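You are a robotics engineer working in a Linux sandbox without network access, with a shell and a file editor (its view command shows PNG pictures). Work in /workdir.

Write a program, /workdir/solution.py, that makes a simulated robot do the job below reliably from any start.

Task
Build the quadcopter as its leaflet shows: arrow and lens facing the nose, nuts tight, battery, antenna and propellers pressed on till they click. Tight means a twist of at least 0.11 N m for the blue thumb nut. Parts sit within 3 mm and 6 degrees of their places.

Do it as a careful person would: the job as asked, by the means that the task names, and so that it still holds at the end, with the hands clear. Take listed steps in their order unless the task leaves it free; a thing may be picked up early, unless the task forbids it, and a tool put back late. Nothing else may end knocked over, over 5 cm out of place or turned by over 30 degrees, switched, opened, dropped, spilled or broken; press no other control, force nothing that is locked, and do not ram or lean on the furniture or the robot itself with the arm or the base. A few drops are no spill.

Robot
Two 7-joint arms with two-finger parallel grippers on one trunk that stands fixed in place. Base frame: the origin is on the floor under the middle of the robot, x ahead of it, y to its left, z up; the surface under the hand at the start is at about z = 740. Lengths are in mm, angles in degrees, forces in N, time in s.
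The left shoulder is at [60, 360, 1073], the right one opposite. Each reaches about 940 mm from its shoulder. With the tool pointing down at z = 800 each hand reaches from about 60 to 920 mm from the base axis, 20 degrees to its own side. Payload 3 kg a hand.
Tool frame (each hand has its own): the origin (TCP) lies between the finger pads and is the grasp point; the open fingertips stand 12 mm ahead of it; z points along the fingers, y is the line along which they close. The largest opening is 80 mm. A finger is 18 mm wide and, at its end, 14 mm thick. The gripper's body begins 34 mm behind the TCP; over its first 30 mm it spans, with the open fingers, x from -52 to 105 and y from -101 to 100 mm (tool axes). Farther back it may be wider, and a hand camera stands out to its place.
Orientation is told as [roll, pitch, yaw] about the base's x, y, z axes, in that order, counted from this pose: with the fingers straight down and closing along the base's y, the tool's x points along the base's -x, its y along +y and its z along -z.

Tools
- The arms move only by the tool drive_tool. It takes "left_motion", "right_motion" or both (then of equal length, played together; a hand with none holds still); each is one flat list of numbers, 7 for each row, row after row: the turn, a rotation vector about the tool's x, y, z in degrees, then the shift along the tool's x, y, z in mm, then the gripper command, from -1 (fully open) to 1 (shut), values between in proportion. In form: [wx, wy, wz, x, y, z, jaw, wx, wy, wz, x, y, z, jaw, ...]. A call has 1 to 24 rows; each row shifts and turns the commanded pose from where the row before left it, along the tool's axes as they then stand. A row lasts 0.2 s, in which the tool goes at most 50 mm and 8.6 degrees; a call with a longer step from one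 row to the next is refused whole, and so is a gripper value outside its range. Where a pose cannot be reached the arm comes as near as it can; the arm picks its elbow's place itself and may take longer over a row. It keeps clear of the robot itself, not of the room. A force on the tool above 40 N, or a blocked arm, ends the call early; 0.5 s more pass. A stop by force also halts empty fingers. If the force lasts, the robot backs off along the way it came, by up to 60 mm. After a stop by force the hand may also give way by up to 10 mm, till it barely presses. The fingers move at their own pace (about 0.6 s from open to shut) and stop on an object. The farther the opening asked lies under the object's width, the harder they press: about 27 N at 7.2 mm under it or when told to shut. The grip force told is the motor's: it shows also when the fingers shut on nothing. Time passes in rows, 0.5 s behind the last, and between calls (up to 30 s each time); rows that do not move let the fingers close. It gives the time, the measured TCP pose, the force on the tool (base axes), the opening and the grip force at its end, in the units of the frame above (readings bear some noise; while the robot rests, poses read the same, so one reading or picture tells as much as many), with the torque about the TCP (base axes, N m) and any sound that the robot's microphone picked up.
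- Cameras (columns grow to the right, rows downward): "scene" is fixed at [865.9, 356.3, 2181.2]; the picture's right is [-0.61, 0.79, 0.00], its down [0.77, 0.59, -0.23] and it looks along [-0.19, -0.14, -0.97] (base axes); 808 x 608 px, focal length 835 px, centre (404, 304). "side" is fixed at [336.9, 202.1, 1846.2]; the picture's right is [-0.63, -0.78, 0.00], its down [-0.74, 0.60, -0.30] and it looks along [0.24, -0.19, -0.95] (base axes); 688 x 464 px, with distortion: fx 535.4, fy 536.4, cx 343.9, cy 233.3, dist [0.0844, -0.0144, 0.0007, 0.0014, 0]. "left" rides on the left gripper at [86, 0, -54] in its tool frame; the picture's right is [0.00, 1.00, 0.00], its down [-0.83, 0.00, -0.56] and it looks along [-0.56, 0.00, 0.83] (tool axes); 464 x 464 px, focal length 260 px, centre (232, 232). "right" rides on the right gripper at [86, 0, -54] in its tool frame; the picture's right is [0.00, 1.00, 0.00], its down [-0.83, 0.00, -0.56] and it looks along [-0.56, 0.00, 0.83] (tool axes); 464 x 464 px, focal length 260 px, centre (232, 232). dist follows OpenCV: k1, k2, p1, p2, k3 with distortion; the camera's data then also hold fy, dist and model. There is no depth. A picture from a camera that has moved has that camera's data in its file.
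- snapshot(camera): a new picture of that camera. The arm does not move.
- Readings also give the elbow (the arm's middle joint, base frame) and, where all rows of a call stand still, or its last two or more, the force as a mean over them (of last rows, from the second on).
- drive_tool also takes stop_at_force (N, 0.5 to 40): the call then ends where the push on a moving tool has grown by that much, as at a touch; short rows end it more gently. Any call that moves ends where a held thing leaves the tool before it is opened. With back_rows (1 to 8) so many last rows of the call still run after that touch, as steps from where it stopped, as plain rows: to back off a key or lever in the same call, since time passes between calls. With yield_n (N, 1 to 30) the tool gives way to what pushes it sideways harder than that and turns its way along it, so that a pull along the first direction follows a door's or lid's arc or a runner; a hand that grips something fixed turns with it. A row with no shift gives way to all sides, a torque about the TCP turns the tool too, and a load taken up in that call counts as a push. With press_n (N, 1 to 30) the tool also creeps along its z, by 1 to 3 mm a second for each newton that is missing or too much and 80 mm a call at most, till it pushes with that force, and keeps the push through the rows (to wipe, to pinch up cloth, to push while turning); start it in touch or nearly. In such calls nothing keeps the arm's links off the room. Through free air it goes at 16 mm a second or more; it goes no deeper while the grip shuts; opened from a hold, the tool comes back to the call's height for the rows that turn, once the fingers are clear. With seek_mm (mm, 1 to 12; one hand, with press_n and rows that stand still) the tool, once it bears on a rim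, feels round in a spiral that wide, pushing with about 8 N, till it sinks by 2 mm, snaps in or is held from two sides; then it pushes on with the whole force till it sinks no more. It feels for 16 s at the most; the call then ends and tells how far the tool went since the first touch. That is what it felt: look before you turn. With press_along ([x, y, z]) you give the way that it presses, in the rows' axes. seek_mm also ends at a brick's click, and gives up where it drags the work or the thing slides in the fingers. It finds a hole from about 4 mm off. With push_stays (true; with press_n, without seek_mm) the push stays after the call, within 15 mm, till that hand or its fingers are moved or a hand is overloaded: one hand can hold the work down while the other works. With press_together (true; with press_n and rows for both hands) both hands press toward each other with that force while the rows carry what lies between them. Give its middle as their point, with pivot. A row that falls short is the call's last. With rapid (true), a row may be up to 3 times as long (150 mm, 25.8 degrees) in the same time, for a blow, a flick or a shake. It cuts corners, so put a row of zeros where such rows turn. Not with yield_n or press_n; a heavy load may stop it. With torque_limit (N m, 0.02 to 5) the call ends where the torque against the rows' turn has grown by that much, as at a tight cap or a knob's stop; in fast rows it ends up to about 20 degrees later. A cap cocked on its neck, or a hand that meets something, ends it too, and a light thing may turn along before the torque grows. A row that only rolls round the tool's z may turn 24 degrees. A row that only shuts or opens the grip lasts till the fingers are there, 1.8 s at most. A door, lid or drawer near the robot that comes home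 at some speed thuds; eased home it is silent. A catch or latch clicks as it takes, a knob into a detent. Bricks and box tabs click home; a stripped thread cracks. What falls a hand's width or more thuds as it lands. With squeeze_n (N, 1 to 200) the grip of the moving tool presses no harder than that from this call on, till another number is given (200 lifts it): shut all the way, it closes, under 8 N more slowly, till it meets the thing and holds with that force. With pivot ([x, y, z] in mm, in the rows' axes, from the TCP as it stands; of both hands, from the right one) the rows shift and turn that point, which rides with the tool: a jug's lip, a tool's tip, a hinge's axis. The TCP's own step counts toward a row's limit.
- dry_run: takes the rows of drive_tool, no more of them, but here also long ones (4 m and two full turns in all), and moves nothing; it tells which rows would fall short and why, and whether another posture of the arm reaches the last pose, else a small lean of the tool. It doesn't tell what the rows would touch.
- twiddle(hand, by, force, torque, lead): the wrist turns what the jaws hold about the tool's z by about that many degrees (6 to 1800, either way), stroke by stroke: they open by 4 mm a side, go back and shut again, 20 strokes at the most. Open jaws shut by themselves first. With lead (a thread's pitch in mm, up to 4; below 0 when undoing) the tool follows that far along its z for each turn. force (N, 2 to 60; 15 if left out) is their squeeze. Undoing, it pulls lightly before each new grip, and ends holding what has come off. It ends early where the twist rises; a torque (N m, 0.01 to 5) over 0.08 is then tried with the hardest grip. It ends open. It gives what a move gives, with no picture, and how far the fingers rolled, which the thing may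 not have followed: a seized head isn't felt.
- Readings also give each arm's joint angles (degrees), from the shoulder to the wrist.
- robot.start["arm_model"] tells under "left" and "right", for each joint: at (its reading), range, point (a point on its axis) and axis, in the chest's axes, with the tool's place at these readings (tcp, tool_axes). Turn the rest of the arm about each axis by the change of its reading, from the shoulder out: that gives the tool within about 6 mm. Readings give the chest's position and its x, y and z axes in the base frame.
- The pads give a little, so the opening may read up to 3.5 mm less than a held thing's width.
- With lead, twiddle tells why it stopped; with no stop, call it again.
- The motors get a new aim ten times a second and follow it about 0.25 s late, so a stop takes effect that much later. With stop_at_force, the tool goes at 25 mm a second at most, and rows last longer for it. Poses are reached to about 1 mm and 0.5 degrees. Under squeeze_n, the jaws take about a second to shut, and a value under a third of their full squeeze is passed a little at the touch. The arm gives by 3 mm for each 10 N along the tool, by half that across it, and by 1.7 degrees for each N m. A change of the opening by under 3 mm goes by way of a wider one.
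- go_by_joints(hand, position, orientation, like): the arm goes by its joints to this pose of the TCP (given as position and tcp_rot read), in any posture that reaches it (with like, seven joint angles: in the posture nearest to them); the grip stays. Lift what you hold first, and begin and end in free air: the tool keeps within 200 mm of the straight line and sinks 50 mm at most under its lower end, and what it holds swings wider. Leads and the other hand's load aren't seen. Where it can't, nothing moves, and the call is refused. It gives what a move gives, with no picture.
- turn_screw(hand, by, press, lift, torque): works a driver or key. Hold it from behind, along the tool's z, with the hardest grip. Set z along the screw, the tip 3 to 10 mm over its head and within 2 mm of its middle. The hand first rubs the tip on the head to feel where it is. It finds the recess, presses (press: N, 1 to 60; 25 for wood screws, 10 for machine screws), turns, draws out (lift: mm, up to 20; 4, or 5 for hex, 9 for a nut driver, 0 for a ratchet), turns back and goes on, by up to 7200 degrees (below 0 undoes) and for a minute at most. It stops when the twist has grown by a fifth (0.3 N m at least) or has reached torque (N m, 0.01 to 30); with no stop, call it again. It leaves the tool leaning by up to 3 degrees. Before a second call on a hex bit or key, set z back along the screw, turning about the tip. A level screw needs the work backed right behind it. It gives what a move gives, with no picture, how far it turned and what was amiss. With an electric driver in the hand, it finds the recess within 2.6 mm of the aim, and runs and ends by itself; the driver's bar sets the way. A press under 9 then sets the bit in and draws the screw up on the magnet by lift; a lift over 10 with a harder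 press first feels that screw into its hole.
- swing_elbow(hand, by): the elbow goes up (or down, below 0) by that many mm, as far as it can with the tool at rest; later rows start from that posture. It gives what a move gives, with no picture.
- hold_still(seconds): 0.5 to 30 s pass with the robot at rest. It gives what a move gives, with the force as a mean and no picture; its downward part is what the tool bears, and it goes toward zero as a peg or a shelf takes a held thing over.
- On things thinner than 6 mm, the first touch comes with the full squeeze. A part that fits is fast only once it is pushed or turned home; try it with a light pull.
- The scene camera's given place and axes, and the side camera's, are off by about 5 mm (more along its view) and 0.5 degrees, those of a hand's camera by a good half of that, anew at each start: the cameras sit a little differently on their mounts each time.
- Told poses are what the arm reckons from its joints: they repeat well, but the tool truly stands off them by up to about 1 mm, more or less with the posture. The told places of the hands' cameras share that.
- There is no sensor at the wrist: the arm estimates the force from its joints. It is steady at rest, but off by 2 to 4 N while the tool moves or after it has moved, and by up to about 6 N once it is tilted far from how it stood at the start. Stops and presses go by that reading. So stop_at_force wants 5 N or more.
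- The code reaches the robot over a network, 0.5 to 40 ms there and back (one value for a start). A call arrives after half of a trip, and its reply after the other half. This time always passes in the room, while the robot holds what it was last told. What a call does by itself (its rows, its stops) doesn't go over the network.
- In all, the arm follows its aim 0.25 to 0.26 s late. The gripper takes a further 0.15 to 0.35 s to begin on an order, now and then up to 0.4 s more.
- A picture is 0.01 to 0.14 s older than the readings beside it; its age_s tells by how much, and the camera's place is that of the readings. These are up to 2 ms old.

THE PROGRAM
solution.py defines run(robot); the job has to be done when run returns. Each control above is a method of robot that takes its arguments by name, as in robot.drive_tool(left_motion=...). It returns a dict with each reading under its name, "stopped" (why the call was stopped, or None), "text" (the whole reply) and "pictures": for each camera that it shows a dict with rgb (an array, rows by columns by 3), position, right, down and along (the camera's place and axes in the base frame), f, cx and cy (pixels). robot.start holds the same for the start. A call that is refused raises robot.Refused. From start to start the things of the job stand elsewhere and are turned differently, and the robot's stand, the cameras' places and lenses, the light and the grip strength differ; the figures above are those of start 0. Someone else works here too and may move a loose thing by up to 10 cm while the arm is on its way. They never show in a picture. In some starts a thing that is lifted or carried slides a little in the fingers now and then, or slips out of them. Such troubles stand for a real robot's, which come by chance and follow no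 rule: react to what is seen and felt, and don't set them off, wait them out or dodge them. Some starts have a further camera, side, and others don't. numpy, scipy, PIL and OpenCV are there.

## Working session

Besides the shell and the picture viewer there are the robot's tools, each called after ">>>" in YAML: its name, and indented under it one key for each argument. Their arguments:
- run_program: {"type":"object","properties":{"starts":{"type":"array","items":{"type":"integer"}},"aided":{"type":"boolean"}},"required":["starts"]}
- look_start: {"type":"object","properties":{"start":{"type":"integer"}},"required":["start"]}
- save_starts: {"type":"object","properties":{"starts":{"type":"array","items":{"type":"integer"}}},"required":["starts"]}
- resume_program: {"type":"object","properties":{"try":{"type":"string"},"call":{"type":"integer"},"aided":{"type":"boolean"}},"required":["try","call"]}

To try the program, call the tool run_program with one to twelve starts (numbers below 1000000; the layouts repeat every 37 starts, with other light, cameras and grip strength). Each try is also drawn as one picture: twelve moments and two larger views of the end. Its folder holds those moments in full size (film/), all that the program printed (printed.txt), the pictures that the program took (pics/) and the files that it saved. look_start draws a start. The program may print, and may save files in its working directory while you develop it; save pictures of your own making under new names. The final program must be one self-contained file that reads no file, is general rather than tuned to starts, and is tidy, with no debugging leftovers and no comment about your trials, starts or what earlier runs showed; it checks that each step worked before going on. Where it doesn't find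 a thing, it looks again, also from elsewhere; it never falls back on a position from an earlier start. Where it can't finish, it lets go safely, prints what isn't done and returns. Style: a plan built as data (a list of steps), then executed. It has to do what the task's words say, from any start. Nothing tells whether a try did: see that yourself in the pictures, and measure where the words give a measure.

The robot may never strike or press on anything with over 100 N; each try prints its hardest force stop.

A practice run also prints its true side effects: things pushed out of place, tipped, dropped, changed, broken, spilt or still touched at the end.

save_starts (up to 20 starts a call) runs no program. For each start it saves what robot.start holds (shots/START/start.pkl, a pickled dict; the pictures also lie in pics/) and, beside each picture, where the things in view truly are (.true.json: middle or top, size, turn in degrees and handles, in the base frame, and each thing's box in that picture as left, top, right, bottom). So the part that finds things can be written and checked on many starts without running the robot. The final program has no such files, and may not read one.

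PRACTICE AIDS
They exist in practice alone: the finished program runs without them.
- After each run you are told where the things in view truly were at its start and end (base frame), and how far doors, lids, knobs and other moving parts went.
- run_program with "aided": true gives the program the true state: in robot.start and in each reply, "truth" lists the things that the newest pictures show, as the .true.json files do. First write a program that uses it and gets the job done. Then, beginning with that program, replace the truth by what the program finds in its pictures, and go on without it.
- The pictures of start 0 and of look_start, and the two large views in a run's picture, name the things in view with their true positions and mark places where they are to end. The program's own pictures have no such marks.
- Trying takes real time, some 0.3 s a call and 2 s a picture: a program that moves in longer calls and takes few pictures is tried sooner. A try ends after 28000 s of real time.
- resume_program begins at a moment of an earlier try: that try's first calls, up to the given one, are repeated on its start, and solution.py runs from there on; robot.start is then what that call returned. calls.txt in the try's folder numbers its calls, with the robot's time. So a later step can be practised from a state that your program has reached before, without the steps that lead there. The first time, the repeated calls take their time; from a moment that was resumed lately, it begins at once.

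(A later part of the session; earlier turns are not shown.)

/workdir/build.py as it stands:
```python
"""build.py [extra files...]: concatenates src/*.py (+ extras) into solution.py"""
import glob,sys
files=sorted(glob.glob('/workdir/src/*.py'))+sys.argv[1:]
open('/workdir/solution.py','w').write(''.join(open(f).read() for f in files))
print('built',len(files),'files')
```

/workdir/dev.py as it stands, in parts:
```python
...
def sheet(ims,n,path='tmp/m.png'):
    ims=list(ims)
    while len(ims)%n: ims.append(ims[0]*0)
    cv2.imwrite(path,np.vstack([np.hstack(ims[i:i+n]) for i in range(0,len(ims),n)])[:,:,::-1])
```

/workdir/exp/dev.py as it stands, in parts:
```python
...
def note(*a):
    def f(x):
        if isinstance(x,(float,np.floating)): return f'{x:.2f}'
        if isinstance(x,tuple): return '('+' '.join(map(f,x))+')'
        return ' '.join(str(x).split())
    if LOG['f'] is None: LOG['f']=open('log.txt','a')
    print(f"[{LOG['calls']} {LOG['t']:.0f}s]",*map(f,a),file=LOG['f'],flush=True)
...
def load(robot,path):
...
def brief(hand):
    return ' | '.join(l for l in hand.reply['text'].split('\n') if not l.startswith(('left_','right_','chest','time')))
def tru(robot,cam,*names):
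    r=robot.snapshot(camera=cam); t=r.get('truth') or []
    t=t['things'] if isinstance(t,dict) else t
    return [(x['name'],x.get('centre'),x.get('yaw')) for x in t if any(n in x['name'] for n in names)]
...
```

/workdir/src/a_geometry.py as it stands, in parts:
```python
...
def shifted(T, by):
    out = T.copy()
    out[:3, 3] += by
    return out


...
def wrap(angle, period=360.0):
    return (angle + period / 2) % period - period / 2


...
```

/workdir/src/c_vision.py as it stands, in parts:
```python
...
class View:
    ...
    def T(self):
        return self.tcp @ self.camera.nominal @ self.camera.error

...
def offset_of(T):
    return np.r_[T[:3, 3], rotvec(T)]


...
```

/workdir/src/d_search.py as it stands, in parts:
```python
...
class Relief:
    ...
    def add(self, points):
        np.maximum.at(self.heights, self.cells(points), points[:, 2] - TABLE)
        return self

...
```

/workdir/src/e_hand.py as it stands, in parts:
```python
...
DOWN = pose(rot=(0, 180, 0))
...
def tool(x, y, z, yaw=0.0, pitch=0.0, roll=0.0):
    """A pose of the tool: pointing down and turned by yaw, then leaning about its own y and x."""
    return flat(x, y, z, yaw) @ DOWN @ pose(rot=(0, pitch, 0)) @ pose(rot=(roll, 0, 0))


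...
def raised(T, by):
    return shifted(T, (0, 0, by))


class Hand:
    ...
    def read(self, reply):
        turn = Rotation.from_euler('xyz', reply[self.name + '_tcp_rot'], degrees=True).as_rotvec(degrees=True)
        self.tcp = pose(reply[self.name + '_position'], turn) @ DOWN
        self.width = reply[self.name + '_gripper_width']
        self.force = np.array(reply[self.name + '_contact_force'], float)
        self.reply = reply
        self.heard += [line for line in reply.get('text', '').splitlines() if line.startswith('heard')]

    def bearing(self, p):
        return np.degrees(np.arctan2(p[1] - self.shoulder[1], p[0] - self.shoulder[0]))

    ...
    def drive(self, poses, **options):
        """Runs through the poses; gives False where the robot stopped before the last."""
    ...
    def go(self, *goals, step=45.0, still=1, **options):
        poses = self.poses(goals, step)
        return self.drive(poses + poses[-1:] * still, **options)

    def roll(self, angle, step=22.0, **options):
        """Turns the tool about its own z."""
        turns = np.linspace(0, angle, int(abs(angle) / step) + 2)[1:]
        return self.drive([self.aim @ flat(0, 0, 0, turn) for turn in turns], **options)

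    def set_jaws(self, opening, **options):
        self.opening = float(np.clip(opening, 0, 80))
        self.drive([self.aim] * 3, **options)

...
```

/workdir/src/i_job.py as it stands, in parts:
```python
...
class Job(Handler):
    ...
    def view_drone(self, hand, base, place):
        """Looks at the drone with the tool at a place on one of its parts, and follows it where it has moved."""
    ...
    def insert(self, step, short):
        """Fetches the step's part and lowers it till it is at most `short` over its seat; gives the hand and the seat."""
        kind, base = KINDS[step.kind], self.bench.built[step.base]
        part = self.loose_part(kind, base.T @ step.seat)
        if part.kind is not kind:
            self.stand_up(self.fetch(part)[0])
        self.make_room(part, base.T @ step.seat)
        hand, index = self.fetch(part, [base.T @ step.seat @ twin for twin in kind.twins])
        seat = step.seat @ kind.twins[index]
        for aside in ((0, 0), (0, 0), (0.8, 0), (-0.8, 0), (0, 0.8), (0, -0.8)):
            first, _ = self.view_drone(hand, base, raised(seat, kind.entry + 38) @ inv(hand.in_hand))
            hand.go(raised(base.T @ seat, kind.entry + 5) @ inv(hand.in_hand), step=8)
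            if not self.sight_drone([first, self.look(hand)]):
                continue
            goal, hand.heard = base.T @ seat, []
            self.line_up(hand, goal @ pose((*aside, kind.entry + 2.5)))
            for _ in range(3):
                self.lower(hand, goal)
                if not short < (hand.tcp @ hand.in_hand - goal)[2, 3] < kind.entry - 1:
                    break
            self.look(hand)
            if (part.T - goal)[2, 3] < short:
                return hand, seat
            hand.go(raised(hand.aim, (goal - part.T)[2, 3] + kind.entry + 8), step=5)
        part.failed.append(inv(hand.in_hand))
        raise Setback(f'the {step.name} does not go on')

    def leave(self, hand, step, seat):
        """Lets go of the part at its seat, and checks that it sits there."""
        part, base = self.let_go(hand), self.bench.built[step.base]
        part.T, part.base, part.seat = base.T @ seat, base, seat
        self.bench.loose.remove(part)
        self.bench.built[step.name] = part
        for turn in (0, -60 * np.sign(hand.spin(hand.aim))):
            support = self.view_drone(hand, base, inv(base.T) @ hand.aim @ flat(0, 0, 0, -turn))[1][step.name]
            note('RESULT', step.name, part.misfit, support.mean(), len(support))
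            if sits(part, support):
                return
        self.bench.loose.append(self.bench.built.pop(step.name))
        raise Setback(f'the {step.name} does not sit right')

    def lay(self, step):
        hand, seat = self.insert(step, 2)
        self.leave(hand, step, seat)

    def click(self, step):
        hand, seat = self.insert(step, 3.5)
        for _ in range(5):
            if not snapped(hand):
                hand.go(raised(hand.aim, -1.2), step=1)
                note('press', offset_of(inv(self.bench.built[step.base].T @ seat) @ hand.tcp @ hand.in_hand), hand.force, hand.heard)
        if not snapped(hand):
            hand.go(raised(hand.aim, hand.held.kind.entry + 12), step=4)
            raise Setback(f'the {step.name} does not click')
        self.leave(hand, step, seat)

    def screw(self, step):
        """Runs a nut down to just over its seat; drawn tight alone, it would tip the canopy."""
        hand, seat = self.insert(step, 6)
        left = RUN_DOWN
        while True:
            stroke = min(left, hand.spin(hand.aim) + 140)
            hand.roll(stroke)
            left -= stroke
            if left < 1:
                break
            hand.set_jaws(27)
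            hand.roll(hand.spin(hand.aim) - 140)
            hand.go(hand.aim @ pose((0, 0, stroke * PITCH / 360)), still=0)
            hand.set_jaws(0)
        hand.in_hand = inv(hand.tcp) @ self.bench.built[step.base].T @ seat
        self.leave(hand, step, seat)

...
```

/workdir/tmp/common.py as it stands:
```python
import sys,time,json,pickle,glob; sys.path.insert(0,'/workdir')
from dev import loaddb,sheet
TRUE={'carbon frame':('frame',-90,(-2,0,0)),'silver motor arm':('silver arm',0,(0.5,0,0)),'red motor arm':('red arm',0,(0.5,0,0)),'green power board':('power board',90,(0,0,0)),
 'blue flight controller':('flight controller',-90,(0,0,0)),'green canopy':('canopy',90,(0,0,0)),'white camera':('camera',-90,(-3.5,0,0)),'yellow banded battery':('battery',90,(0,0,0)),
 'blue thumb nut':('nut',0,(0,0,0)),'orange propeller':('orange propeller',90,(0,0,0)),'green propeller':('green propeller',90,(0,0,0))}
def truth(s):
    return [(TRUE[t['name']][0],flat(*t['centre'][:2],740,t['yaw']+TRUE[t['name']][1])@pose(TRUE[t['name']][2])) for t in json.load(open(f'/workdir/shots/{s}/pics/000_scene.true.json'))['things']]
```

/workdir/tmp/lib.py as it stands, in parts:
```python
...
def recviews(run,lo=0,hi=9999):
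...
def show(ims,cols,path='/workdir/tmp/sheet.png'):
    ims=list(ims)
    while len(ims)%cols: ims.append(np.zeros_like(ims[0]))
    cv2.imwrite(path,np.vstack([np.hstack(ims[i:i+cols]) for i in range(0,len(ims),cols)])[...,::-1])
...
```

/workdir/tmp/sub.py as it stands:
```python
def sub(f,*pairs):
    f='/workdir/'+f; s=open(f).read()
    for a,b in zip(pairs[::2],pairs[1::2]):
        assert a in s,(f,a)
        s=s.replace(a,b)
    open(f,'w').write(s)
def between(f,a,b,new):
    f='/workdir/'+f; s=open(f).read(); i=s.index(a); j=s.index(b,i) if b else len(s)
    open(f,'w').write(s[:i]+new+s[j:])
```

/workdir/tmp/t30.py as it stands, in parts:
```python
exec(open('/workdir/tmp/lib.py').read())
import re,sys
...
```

```bash
cd /workdir && cat > /tmp/ed.py <<'EOF'
exec(open('/workdir/tmp/sub.py').read())
sub('src/i_job.py','over its seat; gives the hand and the seat."""','over its seat; gives the hand."""',
"                return hand, seat\n","                return hand\n",
"def leave(self, hand, step, seat):","def leave(self, hand, step):",
"= base.T @ seat, base, seat\n","= base.T @ step.seat, base, step.seat\n",
"""        hand, seat = self.insert(step, 2)
        self.leave(hand, step, seat)""","""        self.leave(self.insert(step, 2), step)""",
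"hand, seat = self.insert(","hand = self.insert(",
"self.leave(hand, step, seat)","self.leave(hand, step)",
"offset_of(inv(self.bench.built[step.base].T @ seat) @","offset_of(inv(self.bench.built[step.base].T @ step.seat) @",
"""        hand.in_hand = inv(hand.tcp) @ self.bench.built[step.base].T @ seat
""","")
EOF
python /tmp/ed.py; cat > tmp/t31.py <<'EOF'
import cv2,numpy as np,glob
ims=[]
for s in range(26):
    im=cv2.imread(glob.glob(f'/workdir/shots/{s}/pics/*scene.png')[0]); g=cv2.GaussianBlur(im,(0,0),1).astype(float)
    ims.append(im)
cv2.imwrite('/workdir/tmp/sheet.png',np.vstack([np.hstack([cv2.resize(i,(404,304),interpolation=cv2.INTER_AREA) for i in ims[k:k+4]]) for k in range(0,12,4)]))
EOF
python tmp/t31.py; ls runs/*/views.pkl | wc -l;  ls runs/*/views.pkl | sed 's/.*start//;s/.views.pkl//' | sort -n | uniq | tr '\n' ' '
```

```text
39
0 1 2 3 5 6 7 8 9 10 11 12 13 14 15 16 17 21 25 
```

View /workdir/runs/003_start0/pics/011_left.png

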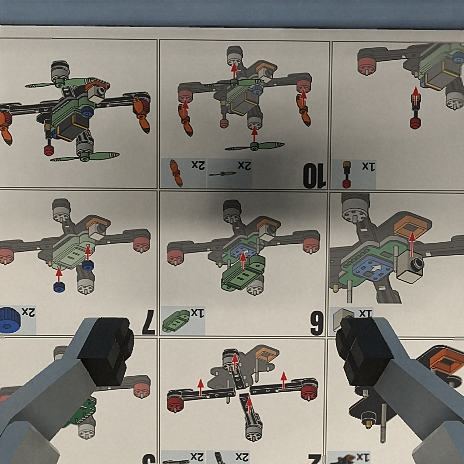

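```bash
cd /workdir && cat > tmp/t31.py <<'EOF'
exec(open('/workdir/tmp/lib.py').read())
ref=cv2.imread('/workdir/runs/003_start0/pics/011_left.png')[...,::-1]
sift=cv2.SIFT_create(); g=lambda im:cv2.cvtColor(np.ascontiguousarray(im).astype(np.uint8),cv2.COLOR_RGB2GRAY)
m=np.zeros(ref.shape[:2],np.uint8); m[35:320]=255
kr,dr=sift.detectAndCompute(g(ref),m); ims=[]
done=set()
for f in sorted(glob.glob('/workdir/runs/02[6-9]*/views.pkl')+glob.glob('/workdir/runs/030*/views.pkl'),reverse=True):
    run=f.split('/')[-2]; s=int(run.split('start')[1])
    if s in done: continue
    best=None
    for c,v in recviews(run+'/../'+run,0,40).items():
        up=cv2.resize(v.image.astype(np.uint8),None,fx=2,fy=2,interpolation=cv2.INTER_CUBIC)
        k,d=sift.detectAndCompute(g(up),None)
        ms=[a for a,b in cv2.BFMatcher().knnMatch(dr,d,k=2) if a.distance<0.8*b.distance]
        if len(ms)<10: continue
        H,inl=cv2.findHomography(np.float32([k[a.trainIdx].pt for a in ms]),np.float32([kr[a.queryIdx].pt for a in ms]),cv2.RANSAC,3)
        if H is not None and (best is None or inl.sum()>best[0]): best=inl.sum(),cv2.warpPerspective(up,H,(464,464))
    if best:
        done.add(s); im=best[1][30:200,0:330][::-1,::-1].copy(); cv2.putText(im,f'{s} {best[0]}',(3,165),0,.5,(0,0,255),2); ims.append(im)
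show(ims,4); print(sorted(done))
EOF
python tmp/t31.py
```

```text
[1, 2, 3, 5, 6, 7, 8, 9, 10, 11, 12, 13, 14, 15, 16, 17, 21, 25]
```

View /workdir/tmp/sheet.png

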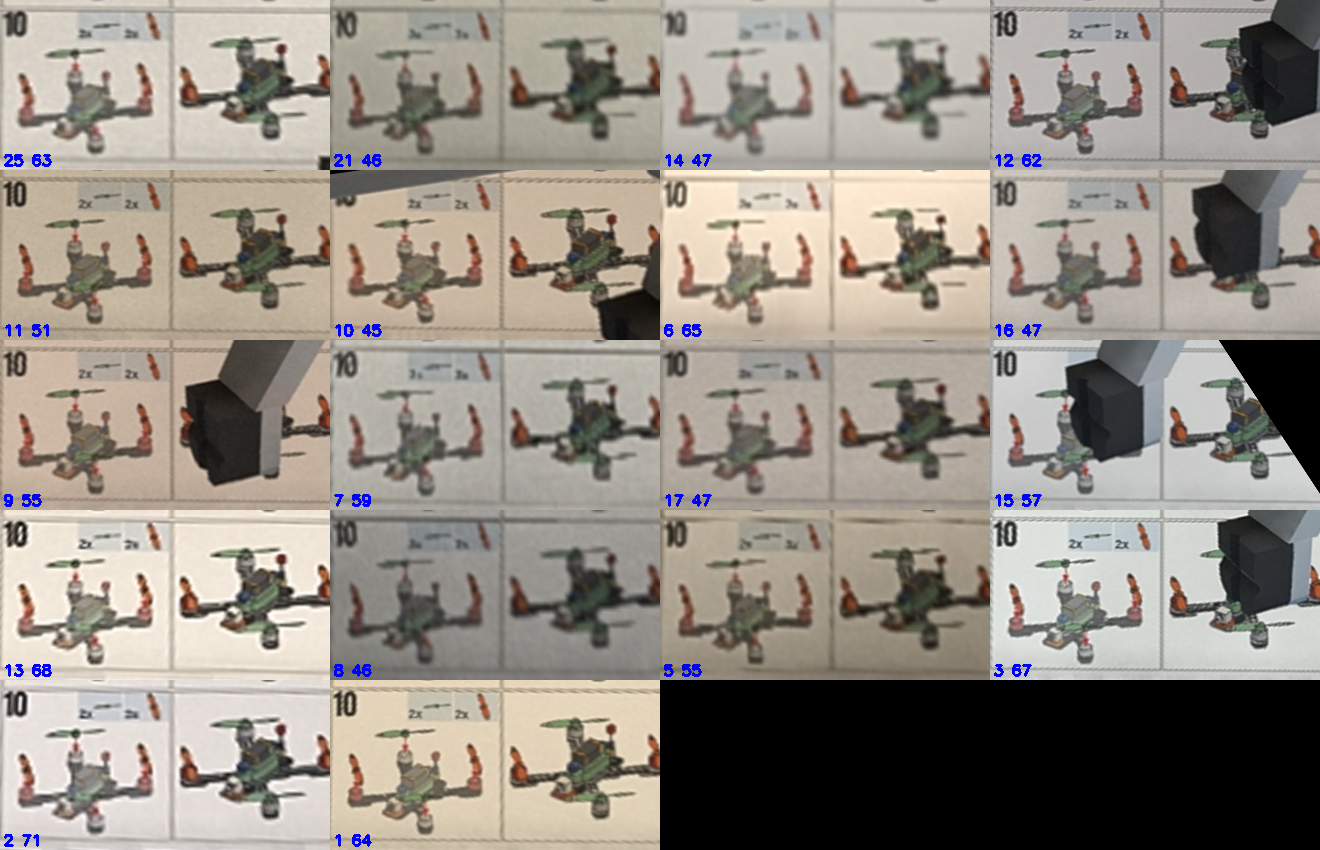

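```bash
cd /workdir && for s in 10 11 12 14 21 25; do echo == $s; grep "loaded\|turned\|STEP tighten\|RESULT.*nut" runs/030_start$s/log.txt | cut -c1-170 | sed 's/(cpu.*//' | awk '/turned/{printf " t%s:%s",$4,$5; next}{printf "\n%s",$0}' | grep -v "STEP"; echo; done
```

```text
== 10

[323 516s] RESULT front nut [-0.03 -0.04 0.2 0.03 0.01 0. ] 0.85 118
[381 619s] RESULT rear nut [ 0.02 -0.01 0.4 0. 0.03 0. ] 0.96 119
[389 633s] loaded [-0.01 0.01 0.17 -0.05 0.03 0. ] [ 0. 0.28 20.39 0.26 0.13 -143.23] [-1.5 -1.3 9.9] 17.70 22.80 t0:0.27 t60:0.13 t120:0.90
[401 654s] loaded [-0.01 0.03 -0.13 -0.05 0.03 0. ] [ -0.15 -0.06 20.34 -0.01 0.07 -142.93] [-0.7 -1.4 8.3] 17.70 21.30 t0:2.17
[411 667s] loaded [ 0.01 -0.08 -0.03 0.02 0.01 -0. ] [ -0.31 -0.17 19.84 -0.1 -0.01 -170.81] [ 0. -1.1 6.1] 17.90 21.80 t0:0.07 t60:0.83
[422 684s] loaded [ 0.01 -0.06 -0.08 0.02 0.02 -0. ] [ -0.62 -0.17 20.02 0.12 -0.11 -170.98] [-1.1 -1.9 4.6] 17.90 21.50 t0:1.97
[432 698s] loaded [-0.02 0.04 -0.1 -0.07 0.02 0. ] [ -0.36 0.11 20.35 -0.19 0.14 -142.97] [-1.7 -2.1 8.3] 17.50 21.80 t0:2.17

== 11

[386 604s] RESULT front nut [ 0.01 0.05 0.26 -0.03 -0.04 0. ] 0.66 121
[463 734s] RESULT rear nut [ 0.04 -0.08 0.54 0.05 0.06 0. ] 0.81 117
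[471 748s] loaded [0.11 0.01 0.32 0.02 0.08 0. ] [ 0.05 -0.03 19.87 0.08 0.05 91.76] [-0.4 1.1 4.5] 17.30 40.30 t0:-0.03 t60:-0.07 t120:0.00 t180:-0.03
[485 773s] loaded [ 0.09 0.01 -0.08 0.02 0.07 0. ] [ 0.08 -0.3 19.59 -0.07 -0.27 91.91] [0.5 1.2 6.1] 17.30 40.00 t0:0.37 t60:1.23
[496 791s] loaded [ 0.07 0. -0.18 0.05 0.05 -0. ] [-0.01 0.53 20.4 -0.28 -0.06 92.45] [2.6 0.3 5.6] 17.50 39.90 t0:0.87
[506 804s] loaded [ 0.06 -0.03 0.18 0.04 0.02 -0. ] [ 0.5 -0.24 20.04 -0.19 -0.21 61.11] [ 0.4 -0.7 5.3] 17.50 40.50 t0:-0.03 t60:-0.07 t120:-0.00 t180:0.37
[520 829s] loaded [ 0.04 -0.02 -0.12 0.03 0.04 0. ] [ 0.12 0.1 20.42 -0.24 -0.03 63.24] [ 1.1 -0.9 4.8] 17.50 40.90 t0:0.87
[530 844s] loaded [ 0.06 0.01 -0.13 0.04 0.04 0. ] [ 0.24 -0.15 19.78 -0.01 -0.15 94.12] [-0.2 0.7 5.6] 17.50 39.90 t0:0.47 t60:1.13
[541 860s] loaded [ 0.06 0.01 -0.11 0.02 0.05 0. ] [-0. 0.16 20.85 0.24 0.04 94.35] [-0.6 0.8 6.8] 17.50 40.20 t0:0.97

== 12

[360 561s] RESULT front nut [-0. -0.04 0.37 0.07 0.01 0. ] 0.97 121
[436 692s] RESULT rear nut [ 0.06 0.02 0.49 -0.01 0.03 -0. ] 0.92 122
[444 706s] loaded [-0.01 0.01 0.21 0.01 0.05 -0. ] [ 0.36 0.25 20.26 0.12 0.06 -169.71] [-1.1 -4. 5.9] 17.90 21.90 t0:-0.03 t60:-0.07 t120:0.10 t180:1.27
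[458 730s] loaded [-0.01 0.05 -0.11 -0.03 0.05 -0. ] [ -0.12 0.03 20.84 -0.19 0.28 -168.94] [-1.1 -3.2 6.4] 17.50 22.20 t0:1.47
[468 745s] loaded [-0.02 -0.02 0.15 0.02 0.03 -0. ] [ -0.49 0.15 20.14 0.43 0.3 160.23] [-0.7 -7.6 7.1] 17.90 22.50 t0:-0.03 t60:-0.07 t120:1.20
[480 766s] loaded [ 0. -0.02 -0.17 0.01 0.05 -0. ] [ -0.67 -0.29 20.31 -0.1 0.06 160.32] [ 0.2 -3.3 5.8] 17.90 22.00 t0:1.77
[490 780s] loaded [-0.01 0.03 -0.17 -0.02 0.05 -0. ] [ 0.13 -0.09 20.52 0.22 0.1 -168.8 ] [ 0. -3.9 6.1] 17.50 22.60 t0:1.77

== 14

[343 527s] RESULT front nut [-0.01 -0.01 0.39 -0. -0.04 0. ] 0.69 120
[400 630s] RESULT rear nut [-0.01 -0.03 0.22 0.01 -0.04 -0. ] 0.87 118
[408 645s] loaded [-0.02 -0.01 0.26 0.01 -0. 0. ] [ -0.4 -0.1 20.47 0.63 -0.08 -165.37] [-0.3 -0.3 6.4] 17.20 33.80 t0:-0.03 t60:-0.07 t120:-0.10 t180:-0.03
[422 669s] loaded [-0.02 0.01 0.03 0. 0. 0. ] [ -0.15 0.45 19.95 0.52 0.35 -165.54] [-0.9 -0.9 6.9] 17.20 34.30 t0:0.77
[432 683s] loaded [-0.03 0.02 0.21 0.02 -0.01 0. ] [ 0.54 0.49 20.51 0.53 0.17 -159.96] [-1.5 -2.9 7.7] 17.70 33.70 t0:0.07 t60:0.13 t120:0.60
[444 704s] loaded [-0.03 0.04 0.03 0. -0. 0. ] [ 0.02 0.09 20.89 0.29 0.09 -158.53] [ 0.1 -0.3 5.1] 17.70 34.20 t0:1.17
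[454 717s] loaded [-0.03 0.03 0.03 -0. 0. 0. ] [ -1.12 0.08 20.69 0.51 0.06 -163.97] [ 0.2 -0.7 5.3] 17.70 34.00 t0:1.07

== 21

[371 575s] RESULT front nut [ 0.01 -0.01 -0.1 -0. -0.01 -0. ] 0.60 118
[432 683s] RESULT rear nut [-0.02 -0.01 0.08 -0.04 -0.02 -0. ] 0.73 117
[440 697s] loaded [-0.01 -0.02 0.19 -0.02 -0. 0. ] [ 0.36 -0.01 20.2 0.44 0.63 -175.01] [ 1.2 -1.1 2.9] 17.50 42.50 t0:-0.03 t60:-0.07 t120:-0.10 t180:0.07
[454 721s] loaded [-0.01 -0.04 -0.05 0.02 0.01 -0. ] [ 0.43 -0.28 20.48 0.93 0.08 -174.82] [-0.6 -4. 6. ] 17.50 42.20 t0:1.27
[464 735s] loaded [-0.04 0.01 0.01 -0.04 -0.03 -0. ] [ -0.06 0.02 20.53 0.01 0.43 -106.83] [-1.2 0. 4.6] 17.50 42.50 t0:-0.03 t60:0.03 t120:0.50 t180:0.77
[478 760s] loaded [ 0.12 -0.03 0.05 -0.02 0.06 0. ] [ -0.17 -0.39 20.34 0.09 0.16 -105.21] [-2.3 -3.7 5. ] 17.50 41.70 t0:1.27
[488 774s] loaded [ 0.01 -0.14 0.23 0.07 0.01 -0. ] [ -0.04 0.03 19.98 0.68 -0.23 -172.18] [ 1.2 -4.2 3.3] 17.10 41.70 t0:1.77

== 25

[334 538s] RESULT front nut [ 0.05 -0.01 -0.01 -0. 0.02 0. ] 0.85 116
[394 647s] RESULT rear nut [ 0.07 0.04 0.39 -0.02 0.04 -0. ] 0.56 114
[402 661s] loaded [-0. 0.02 0.09 -0.02 0.03 0. ] [ -0.22 -0.18 20.22 0.07 0.11 -176.58] [-0.2 -2.5 5.2] 17.60 34.60 t0:-0.03 t60:-0.17 t120:-0.10 t180:0.67
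[416 686s] loaded [ 0. 0.02 -0.32 -0.02 0.05 0. ] [ 0.51 0.07 19.82 -0.15 0.16 -176.4 ] [ 1.2 -1.4 6.2] 17.30 34.10 t0:1.27
[426 699s] loaded [-0.03 -0.03 0.25 0.03 0.04 0. ] [ 0.21 0.07 20.3 -0.36 -0.18 153.29] [ 0.1 -3.1 8.4] 17.60 33.90 t0:0.07 t60:0.83
[437 717s] loaded [-0.03 -0.05 0.04 0.04 0.03 0. ] [ -0.11 -0.62 19.86 -0.26 -0.41 153.78] [-0.4 -0.4 5.3] 17.70 33.70 t0:1.17
[447 731s] loaded [-0. 0.04 -0.35 -0.02 0.03 0. ] [ -0.39 -0.36 20.17 0.56 0.01 -176.46] [ 1.4 -1.3 5.2] 17.30 34.20 t0:1.57
```

```bash
cd /workdir && grep -A22 "STEP inspect" runs/030_start10/log.txt | cut -c1-230; grep -B2 -A32 "STEP click battery" runs/030_start10/log.txt | cut -c1-200
```

```text
[627 969s] STEP inspect quadcopter (cpu 90 wall 1424)
[629 972s] drone [-0.68 0.19 0.4 0.05 -0. 0.25] 0.78 [ 0.63 0.79 0.77 0.7 0.41 0.7 -1. 0.96 0.53 0.92 0.9 0.79 0.79 0.92 0.88 0.93 -1. ]
[631 976s] drone [ 0.41 0.34 -0.19 -0.05 -0.28 -0.03] 0.78 [ 0.63 0.78 0.75 0.39 0.73 0.61 -1. 0.96 0.79 0.92 0.58 0.84 0.81 0.9 0.87 -1. 0.89]
[631 976s] drone [-0.27 -0.1 0.04 0.14 0.15 -0.07] 0.75 [ 0.61 0.76 0.76 0.47 0.61 0.4 -1. 0.94 0.68 0.9 0.75 0.77 0.77 0.9 0.84 0.93 0.88]
[631 976s] SETBACK not at its place: rear left arm
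[633 981s] drone [-0.05 -0.54 0.12 -0.11 0.11 0.02] 0.79 [ 0.7 0.82 0.76 0.7 0.4 0.77 -1. 0.97 0.56 0.93 0.9 0.76 0.79 0.91 0.87 0.94 -1. ]
[635 985s] drone [ 0.24 0.68 0.04 -0.04 -0.19 0.08] 0.79 [ 0.61 0.79 0.76 0.39 0.73 0.62 -1. 0.98 0.78 0.93 0.56 0.84 0.81 0.9 0.88 -1. 0.89]
[635 985s] drone [-0.11 -0.29 -0.49 0.08 0.1 -0.07] 0.74 [ 0.62 0.76 0.75 0.45 0.62 0.35 -1. 0.95 0.64 0.88 0.72 0.74 0.78 0.89 0.83 0.93 0.89]
[635 985s] SETBACK not at its place: rear left arm
[637 990s] drone [-0.02 -0.16 0.32 0.01 0.09 0. ] 0.78 [ 0.66 0.81 0.77 0.69 0.41 0.56 -1. 0.98 0.58 0.94 0.9 0.75 0.8 0.92 0.88 0.93 -1. ]
[639 994s] drone [ 0.08 0.33 0.09 -0.05 -0.22 0.03] 0.78 [ 0.64 0.78 0.78 0.27 0.73 0.62 -1. 0.96 0.77 0.94 0.64 0.85 0.82 0.9 0.87 -1. 0.9 ]
[639 994s] drone [-0.05 -0.12 -0.18 0.05 0.12 -0.09] 0.76 [ 0.65 0.78 0.77 0.43 0.62 0.46 -1. 0.95 0.68 0.91 0.77 0.75 0.82 0.91 0.86 0.93 0.89]
[639 994s] SETBACK not at its place: rear left arm
[641 999s] drone [-0.08 -0.22 0.11 -0.02 0.11 0.11] 0.79 [ 0.7 0.82 0.74 0.69 0.41 0.82 -1. 0.95 0.6 0.94 0.91 0.76 0.79 0.93 0.88 0.93 -1. ]
[643 1002s] drone [ 0.02 0.3 0.13 -0.03 -0.21 -0.12] 0.78 [ 0.66 0.78 0.75 0.27 0.73 0.59 -1. 0.96 0.79 0.94 0.54 0.85 0.78 0.9 0.89 -1. 0.89]
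[643 1002s] drone [ 0.01 -0.16 -0.15 0.02 0.11 -0.03] 0.78 [ 0.67 0.79 0.76 0.59 0.63 0.44 -1. 0.95 0.69 0.93 0.72 0.79 0.8 0.91 0.87 0.93 0.89]
[643 1002s] SAVED quadcopter
[643 1002s] STEP withdraw (cpu 99 wall 1462)
[644 1007s] SAVED end
[644 1007s] DONE []
[433 700s] turned 0 2.17 [0.4 0.3 0.1] []
[435 703s] SAVED rear nut
[435 703s] STEP click battery (cpu 65 wall 1099)
[435 703s] fetch battery [ 782.63 -184.14] (3.20 1.93 right)
[438 709s] sight battery [ 0.73 0.09 -0.13 -0. 0.03 0.05] 0.86 0.86
[440 710s] sight battery [ 0.1 -0.07 0.57 -0.01 0.04 -0.03] 0.86 0.88
[442 714s] down [ 0.51 -0.42 -0.05 -0.19 -0.13 -0.11] [-0.5 1. 0.4] None
[443 715s] shut 29.90 30 [-0.6 1.5 0.1]
[444 715s] held [ 0.13 0.35 0.07 -0.11 0.03 -0. ] 0.81 [ 0.51 -0.13 19.38 -0.15 -0.13 -179.89]
[448 723s] load [-0.08 -0.31 -0.09 -0.19 0.08 0.39] 0.72 0.61 273
[448 723s] SLID [-0.05 0.24 0.09 -0.19 -0.08 -0.39]
[448 723s] drone [ 0.04 0.16 -0.21 0.03 0.11 0.04] 0.75 [ 0.48 0.84 0.83 0.75 0.65 0.54 -1. 0.87 0.72 0.88 -1. ]
[450 725s] load [ 0.08 0.25 0.03 0.16 -0.04 -0.37] 0.76 0.43 273
[450 725s] drone [ 0.06 0.01 0.2 -0.04 -0.03 -0.09] 0.75 [ 0.51 0.85 0.82 0.72 0.62 0.4 -1. 0.85 0.74 0.85 -1. ]
[451 727s] line [-0.02 0.33 0.32 -0.09 0.08 0.14]
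[452 728s] line [ 0.02 0.14 -0.08 -0.09 0.08 0.14]
[453 730s] lower [-0.28 0.08 4.72 -0.09 0.08 0.14] [-1.6 1.4 0.7] True []
[454 730s] load [-0.06 0.23 -0.07 0.15 -0.06 -0.44] 0.86 0.44 273
[457 733s] load [ 0.07 -0.06 0.04 -0.11 -0.03 0.06] 0.72 0.08 273
[457 733s] drone [-0.22 0.51 -0.01 0.12 0.03 0.03] 0.75 [ 0.47 0.86 0.82 0.76 0.64 0.27 -1. 0.89 0.73 0.87 -1. ]
[459 735s] load [ 0.07 0.21 0.03 0.08 -0.04 -0.37] 0.77 0.43 273
[459 735s] drone [ 0.1 -0.24 -0.08 -0.15 0.02 -0.12] 0.74 [ 0.49 0.85 0.81 0.73 0.64 0.44 -1. 0.82 0.73 0.83 -1. ]
[460 737s] line [ 0.05 -0.04 0.19 0.04 0.18 -0.06]
[461 739s] lower [-0.34 -0.12 4.49 0.04 0.18 0.04] [-0.8 0.9 1.2] True []
[462 739s] load [-0.04 0.2 -0.06 0.05 -0.07 -0.41] 0.87 0.46 273
[462 739s] SLID [-0.07 -0.18 0.06 0.05 0.07 0.41]
[465 741s] load [ 0.07 -0.2 0.06 -0.07 0.03 0.37] 0.72 0.42 273
[465 741s] drone [-0.04 -0.15 0.02 0.11 -0.01 0.14] 0.76 [ 0.47 0.85 0.82 0.76 0.69 0.43 -1. 0.87 0.73 0.87 -1. ]
[467 744s] load [ 0.09 0.04 0.08 0.08 0.04 -0.01] 0.76 0.12 273
[467 744s] drone [ 0.03 -0.06 -0.01 -0.06 -0.01 -0.07] 0.75 [ 0.51 0.84 0.82 0.71 0.64 0.48 -1. 0.86 0.75 0.85 -1. ]
[468 745s] line [-0.25 0.29 0.13 0.15 0.07 -0.04]
[469 747s] line [ 0.01 0.04 0.03 0.15 0.07 -0.04]
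[470 749s] lower [ 0.09 0.33 4.53 -0.35 0.06 0.06] [-2.4 1.8 0.2] True []
[471 749s] load [ 0.03 0.02 0.02 0.01 -0.02 -0.05] 0.86 0.06 273
[474 752s] load [-0.04 -0.22 0.02 -0.15 0.07 0.37] 0.73 0.39 273
```

```bash
cd /workdir; cat exp/e7.py; cut -c1-200 runs/025_start0/log.txt | head -60; ls runs/030_start21/state_4*; python - <<'EOF'
import json,glob
for s in range(26):
    import pickle
    d=pickle.load(open(f'/workdir/shots/{s}/start.pkl','rb'))
    if s==0: print([k for k in d]); print(d['text'][:1500])
EOF
```

```text
def run(robot):
    job=load(robot,'/workdir/runs/024_start0/state_435.pkl')
    hand=job.hands[1]; robot=hand.robot; nut=job.bench.built['rear nut']
    def tr(): return [(t[1],t[2]) for t in tru(robot,'right','nut','frame') if t[1][0]<500]
    yaw = hand.bearing(nut.T[:3, 3]) - 45 * hand.side + 130
    grip = tool(*nut.T[:2, 3], nut.T[2, 3] + 18.6, yaw)
    hand.opening=27; hand.go(raised(grip,25)); hand.go(grip,step=4); grip=shifted(grip,(grip-hand.tcp)[:3,3]); hand.go(grip)
    note(tr())
    for shut,lims in ((0,(0.06,0.08,0.10,0.12,0.14,0.16,0.18)),(1,(0.18,0.2,0.22,0.24,0.26,0.28,0.30,0.32))):
        for lim in lims:
            res=[]
            for start in (130,40,-50):
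                hand.set_jaws(27); hand.go(grip@flat(0,0,0,130-start))
                if shut: hand.set_jaws(0)
                y0=hand.spin(hand.tcp); hand.roll(88,step=4.1,torque_limit=lim); res.append((round(y0-hand.spin(hand.tcp)),bool(hand.reply['stopped'])))
            note(shut,lim,res,tr() if shut else '')
[439 700s] [([369.0, 66.0, 766.0], -70.0), ([412.0, 81.0, 781.0], 38.0), ([330.0, 52.0, 781.0], -177.0)]
[448 714s] 0 0.06 [(6, True), (4, True), (10, True)] 
[458 738s] 0 0.08 [(53, True), (88, False), (30, True)] 
[468 763s] 0 0.10 [(6, True), (88, False), (77, True)] 
[478 793s] 0 0.12 [(88, False), (10, True), (88, False)] 
[488 822s] 0 0.14 [(88, False), (88, False), (88, False)] 
[498 853s] 0 0.16 [(88, False), (88, False), (88, False)] 
[508 882s] 0 0.18 [(88, False), (88, False), (88, False)] 
[522 906s] 1 0.18 [(1, True), (2, True), (3, True)] [([369.0, 66.0, 766.0], -70.0), ([413.0, 82.0, 781.0], 38.0), ([330.0, 52.0, 781.0], -177.0)]
[535 933s] 1 0.20 [(88, False), (10, True), (1, True)] [([369.0, 67.0, 766.0], -70.0), ([412.0, 82.0, 781.0], 36.0), ([329.0, 53.0, 781.0], -177.0)]
[548 960s] 1 0.22 [(2, True), (80, True), (2, True)] [([367.0, 67.0, 766.0], -73.0), ([411.0, 80.0, 781.0], 32.0), ([327.0, 54.0, 781.0], -180.0)]
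[561 992s] 1 0.24 [(88, False), (88, False), (12, True)] [([367.0, 72.0, 766.0], -78.0), ([412.0, 82.0, 781.0], 23.0), ([326.0, 63.0, 781.0], 175.0)]
[575 1016s] 1 0.26 [(6, True), (12, True), (2, True)] [([367.0, 72.0, 766.0], -78.0), ([412.0, 82.0, 781.0], 23.0), ([326.0, 63.0, 781.0], 175.0)]
[588 1053s] 1 0.28 [(64, True), (88, False), (88, False)] [([365.0, 75.0, 766.0], -80.0), ([410.0, 83.0, 781.0], 16.0), ([323.0, 68.0, 781.0], 173.0)]
[602 1090s] 1 0.30 [(71, True), (24, True), (88, False)] [([366.0, 75.0, 766.0], -81.0), ([411.0, 82.0, 781.0], 12.0), ([324.0, 68.0, 781.0], 172.0)]
[616 1127s] 1 0.32 [(71, True), (88, False), (31, True)] [([366.0, 75.0, 766.0], -81.0), ([412.0, 82.0, 781.0], 9.0), ([325.0, 69.0, 781.0], 171.0)]
runs/030_start21/state_432.pkl
runs/030_start21/state_457.pkl
runs/030_start21/state_481.pkl
runs/030_start21/state_491.pkl
['stopped', 'text', 'time', 'left_position', 'left_tcp_rot', 'left_contact_force', 'left_wrist_torque', 'left_gripper_width', 'left_gripper_force', 'left_joint angles', 'left_elbow', 'right_position', 'right_tcp_rot', 'right_contact_force', 'right_wrist_torque', 'right_gripper_width', 'right_gripper_force', 'right_joint angles', 'right_elbow', 'chest position', 'chest axes', 'pictures', 'arm_model']
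time: 0.0
left_position: [551.5, 353.8, 991.8]
left_tcp_rot: [0.0, 0.0, 0.0]
left_contact_force: [0.0, 0.0, 0.0]
left_wrist_torque: [0.0, 0.0, 0.0]
left_gripper_width: 79.9
left_gripper_force: 0.0
left_joint angles: [-0.4, -3.6, 1.1, 135.5, 0.1, 48.1, 0.6]
left_elbow: [123.2, 359.0, 1394.1]
right_position: [538.4, -219.2, 986.0]
right_tcp_rot: [0.0, 0.0, 0.0]
right_contact_force: [0.0, 0.0, 0.0]
right_wrist_torque: [0.0, 0.0, 0.0]
right_gripper_width: 79.9
right_gripper_force: 0.1
right_joint angles: [12.1, -1.9, 4.3, 134.4, 0.2, 47.5, 16.3]
right_elbow: [129.2, -338.9, 1392.1]
chest position: [-0.1, -0.1, 1073.0]
chest axes: [[1.0, -0.0002, 0.0], [0.0002, 1.0, 0.0], [0.0, 0.0, 1.0]]
```

```bash
cd /workdir && cat > exp/e9.py <<'EOF'


def run(robot):
    job=load(robot,'/workdir/runs/030_start21/state_432.pkl')
    nut=job.bench.built['rear nut']; hand=min(job.hands,key=lambda hand: np.linalg.norm((hand.tcp - nut.T)[:2, 3])); robot=hand.robot
    def tr():
        t=tru(robot,hand.name,'nut','frame'); f=[x for x in t if 'frame' in x[0]][0]; n=min((x for x in t if 'nut' in x[0]),key=lambda x:np.linalg.norm(x[1][:2]-nut.T[:2,3]))
        return 'nut-frame',wrap(n[2]-f[2]),'frame',f[1][:2],f[2],'z',n[1][2]
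    def tq(): return hand.reply[hand.name+'_wrist_torque'][2]
    def over(opening,h):
        hand.opening,yaw=opening,hand.bearing(nut.T[:3,3])-45*hand.side+130
        job.view_drone(hand,nut,inv(nut.T)@tool(*nut.T[:2,3],nut.T[2,3]+55,yaw))
        grip=tool(*nut.T[:2,3],nut.T[2,3]+h,yaw)
        hand.go(raised(grip,8),step=12,still=0); hand.go(grip,step=3); hand.go(shifted(grip,(grip-hand.tcp)[:3,3]))
    def wring(N,n=4):
        over(27,20.3); hand.set_jaws(0,squeeze_n=N); hand.set_jaws(0); hand.go(raised(hand.aim,-min(N/12,2.5))); z=hand.tcp[2,3]
        note('GRIP',N,hand.reply[hand.name+'_gripper_force'],hand.width,hand.force,tq(),*tr())
        for k in range(n):
            hand.roll(60,step=10); note('  ',z-hand.tcp[2,3],hand.force,tq(),*tr())
        hand.set_jaws(27,squeeze_n=200); hand.go(raised(hand.aim,37),step=12)
    def press(F,w=12,n=3):
        over(w,25.5)
        hand.drive([hand.aim]*12,press_n=F); hand.aim=hand.aim
        note('PRESS',F,w,hand.width,hand.force,offset_of(inv(nut.T)@hand.tcp@DOWN),tq(),brief(hand),*tr())
        for k in range(n):
            hand.roll(60,step=8,press_n=F); note('  ',hand.force,hand.width,offset_of(inv(nut.T)@hand.tcp@DOWN),tq(),brief(hand),*tr())
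        hand.aim=hand.tcp; hand.go(raised(hand.aim,32),step=12)
    try:
        for N in (8,14,18,22): wring(N)
        for F in (15,20,25,30): press(F)
        for N in (26,30,35,200): wring(N,3)
        for N in (22,200):
            over(27,22); hand.set_jaws(0,squeeze_n=N); hand.set_jaws(0); z=hand.tcp[2,3]; note('AXIAL',N,hand.reply[hand.name+'_gripper_force'],hand.force)
            for k in range(14):
                hand.go(raised(hand.aim,-1),still=3); note('  ',k+1,z-hand.tcp[2,3],hand.force)
                if z-hand.tcp[2,3]>3: break
            hand.aim=hand.tcp; hand.set_jaws(27,squeeze_n=200); hand.go(raised(hand.aim,37),step=12)
    except Exception: note(traceback.format_exc())
EOF
python build.py exp/dev.py exp/e9.py
```

```text
built 11 files
```

>>> resume_program:
  try: "030_start21"
  call: 432
  aided: true

```text
start 21: the program ran to its end; ended at 1009 s after 244 calls; force stops 2, the hardest at 45 N; side effects: none; picture: runs/031_start21/film.png
truly, at the start (base frame, mm): carbon frame middle [616.0, -69.0, 766.0], turned -90.0 degrees; red motor arm middle [627.0, 66.0, 760.0], turned 105.0 degrees; silver motor arm middle [565.0, 171.0, 760.0], turned 5.0 degrees; red motor arm middle [725.0, 395.0, 760.0], turned -12.0 degrees; silver motor arm middle [756.0, -79.0, 760.0], turned 91.0 degrees; green power board middle [707.0, 109.0, 748.0], turned -2.0 degrees; blue flight controller middle [524.0, 278.0, 744.0], turned 99.0 degrees; white camera middle [808.0, -362.0, 754.0], turned -173.0 degrees; green canopy middle [770.0, 262.0, 750.0], turned -165.0 degrees; orange propeller middle [648.0, -215.0, 745.0], turned 180.0 degrees; green propeller middle [452.0, -48.0, 745.0], turned -46.0 degrees; orange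 propeller middle [910.0, -319.0, 745.0], turned -90.0 degrees; green propeller middle [429.0, -407.0, 745.0], turned 124.0 degrees; blue thumb nut middle [664.0, -322.0, 746.0], turned 160.0 degrees; blue thumb nut middle [753.0, -303.0, 746.0], turned 44.0 degrees; yellow banded battery middle [582.0, -259.0, 753.0], turned 47.0 degrees
truly, at the end (base frame, mm): carbon frame middle [341.0, 85.0, 766.0], turned -87.0 degrees; red motor arm middle [287.0, 134.0, 760.0], turned 140.0 degrees; silver motor arm middle [293.0, 29.0, 760.0], turned -131.0 degrees; red motor arm middle [397.0, 35.0, 760.0], turned -42.0 degrees; silver motor arm middle [393.0, 139.0, 760.0], turned 46.0 degrees; green power board middle [342.0, 85.0, 760.0], turned -87.0 degrees; blue flight controller middle [342.0, 85.0, 764.0], turned 93.0 degrees; white camera middle [268.0, 81.0, 758.0], turned -87.0 degrees; green canopy middle [343.0, 85.0, 770.0], turned 93.0 degrees; orange propeller middle [648.0, -215.0, 745.0], turned 180.0 degrees; green propeller middle [452.0, -48.0, 745.0], turned -46.0 degrees; orange propeller middle [910.0, -319.0, 745.0], turned -90.0 degrees; green propeller middle [429.0, -407.0, 745.0], turned 124.0 degrees; blue thumb nut middle [299.0, 83.0, 781.0], turned -118.0 degrees; blue thumb nut middle [387.0, 87.0, 781.0], turned -61.0 degrees; yellow banded battery middle [582.0, -259.0, 753.0], turned 47.0 degrees
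```

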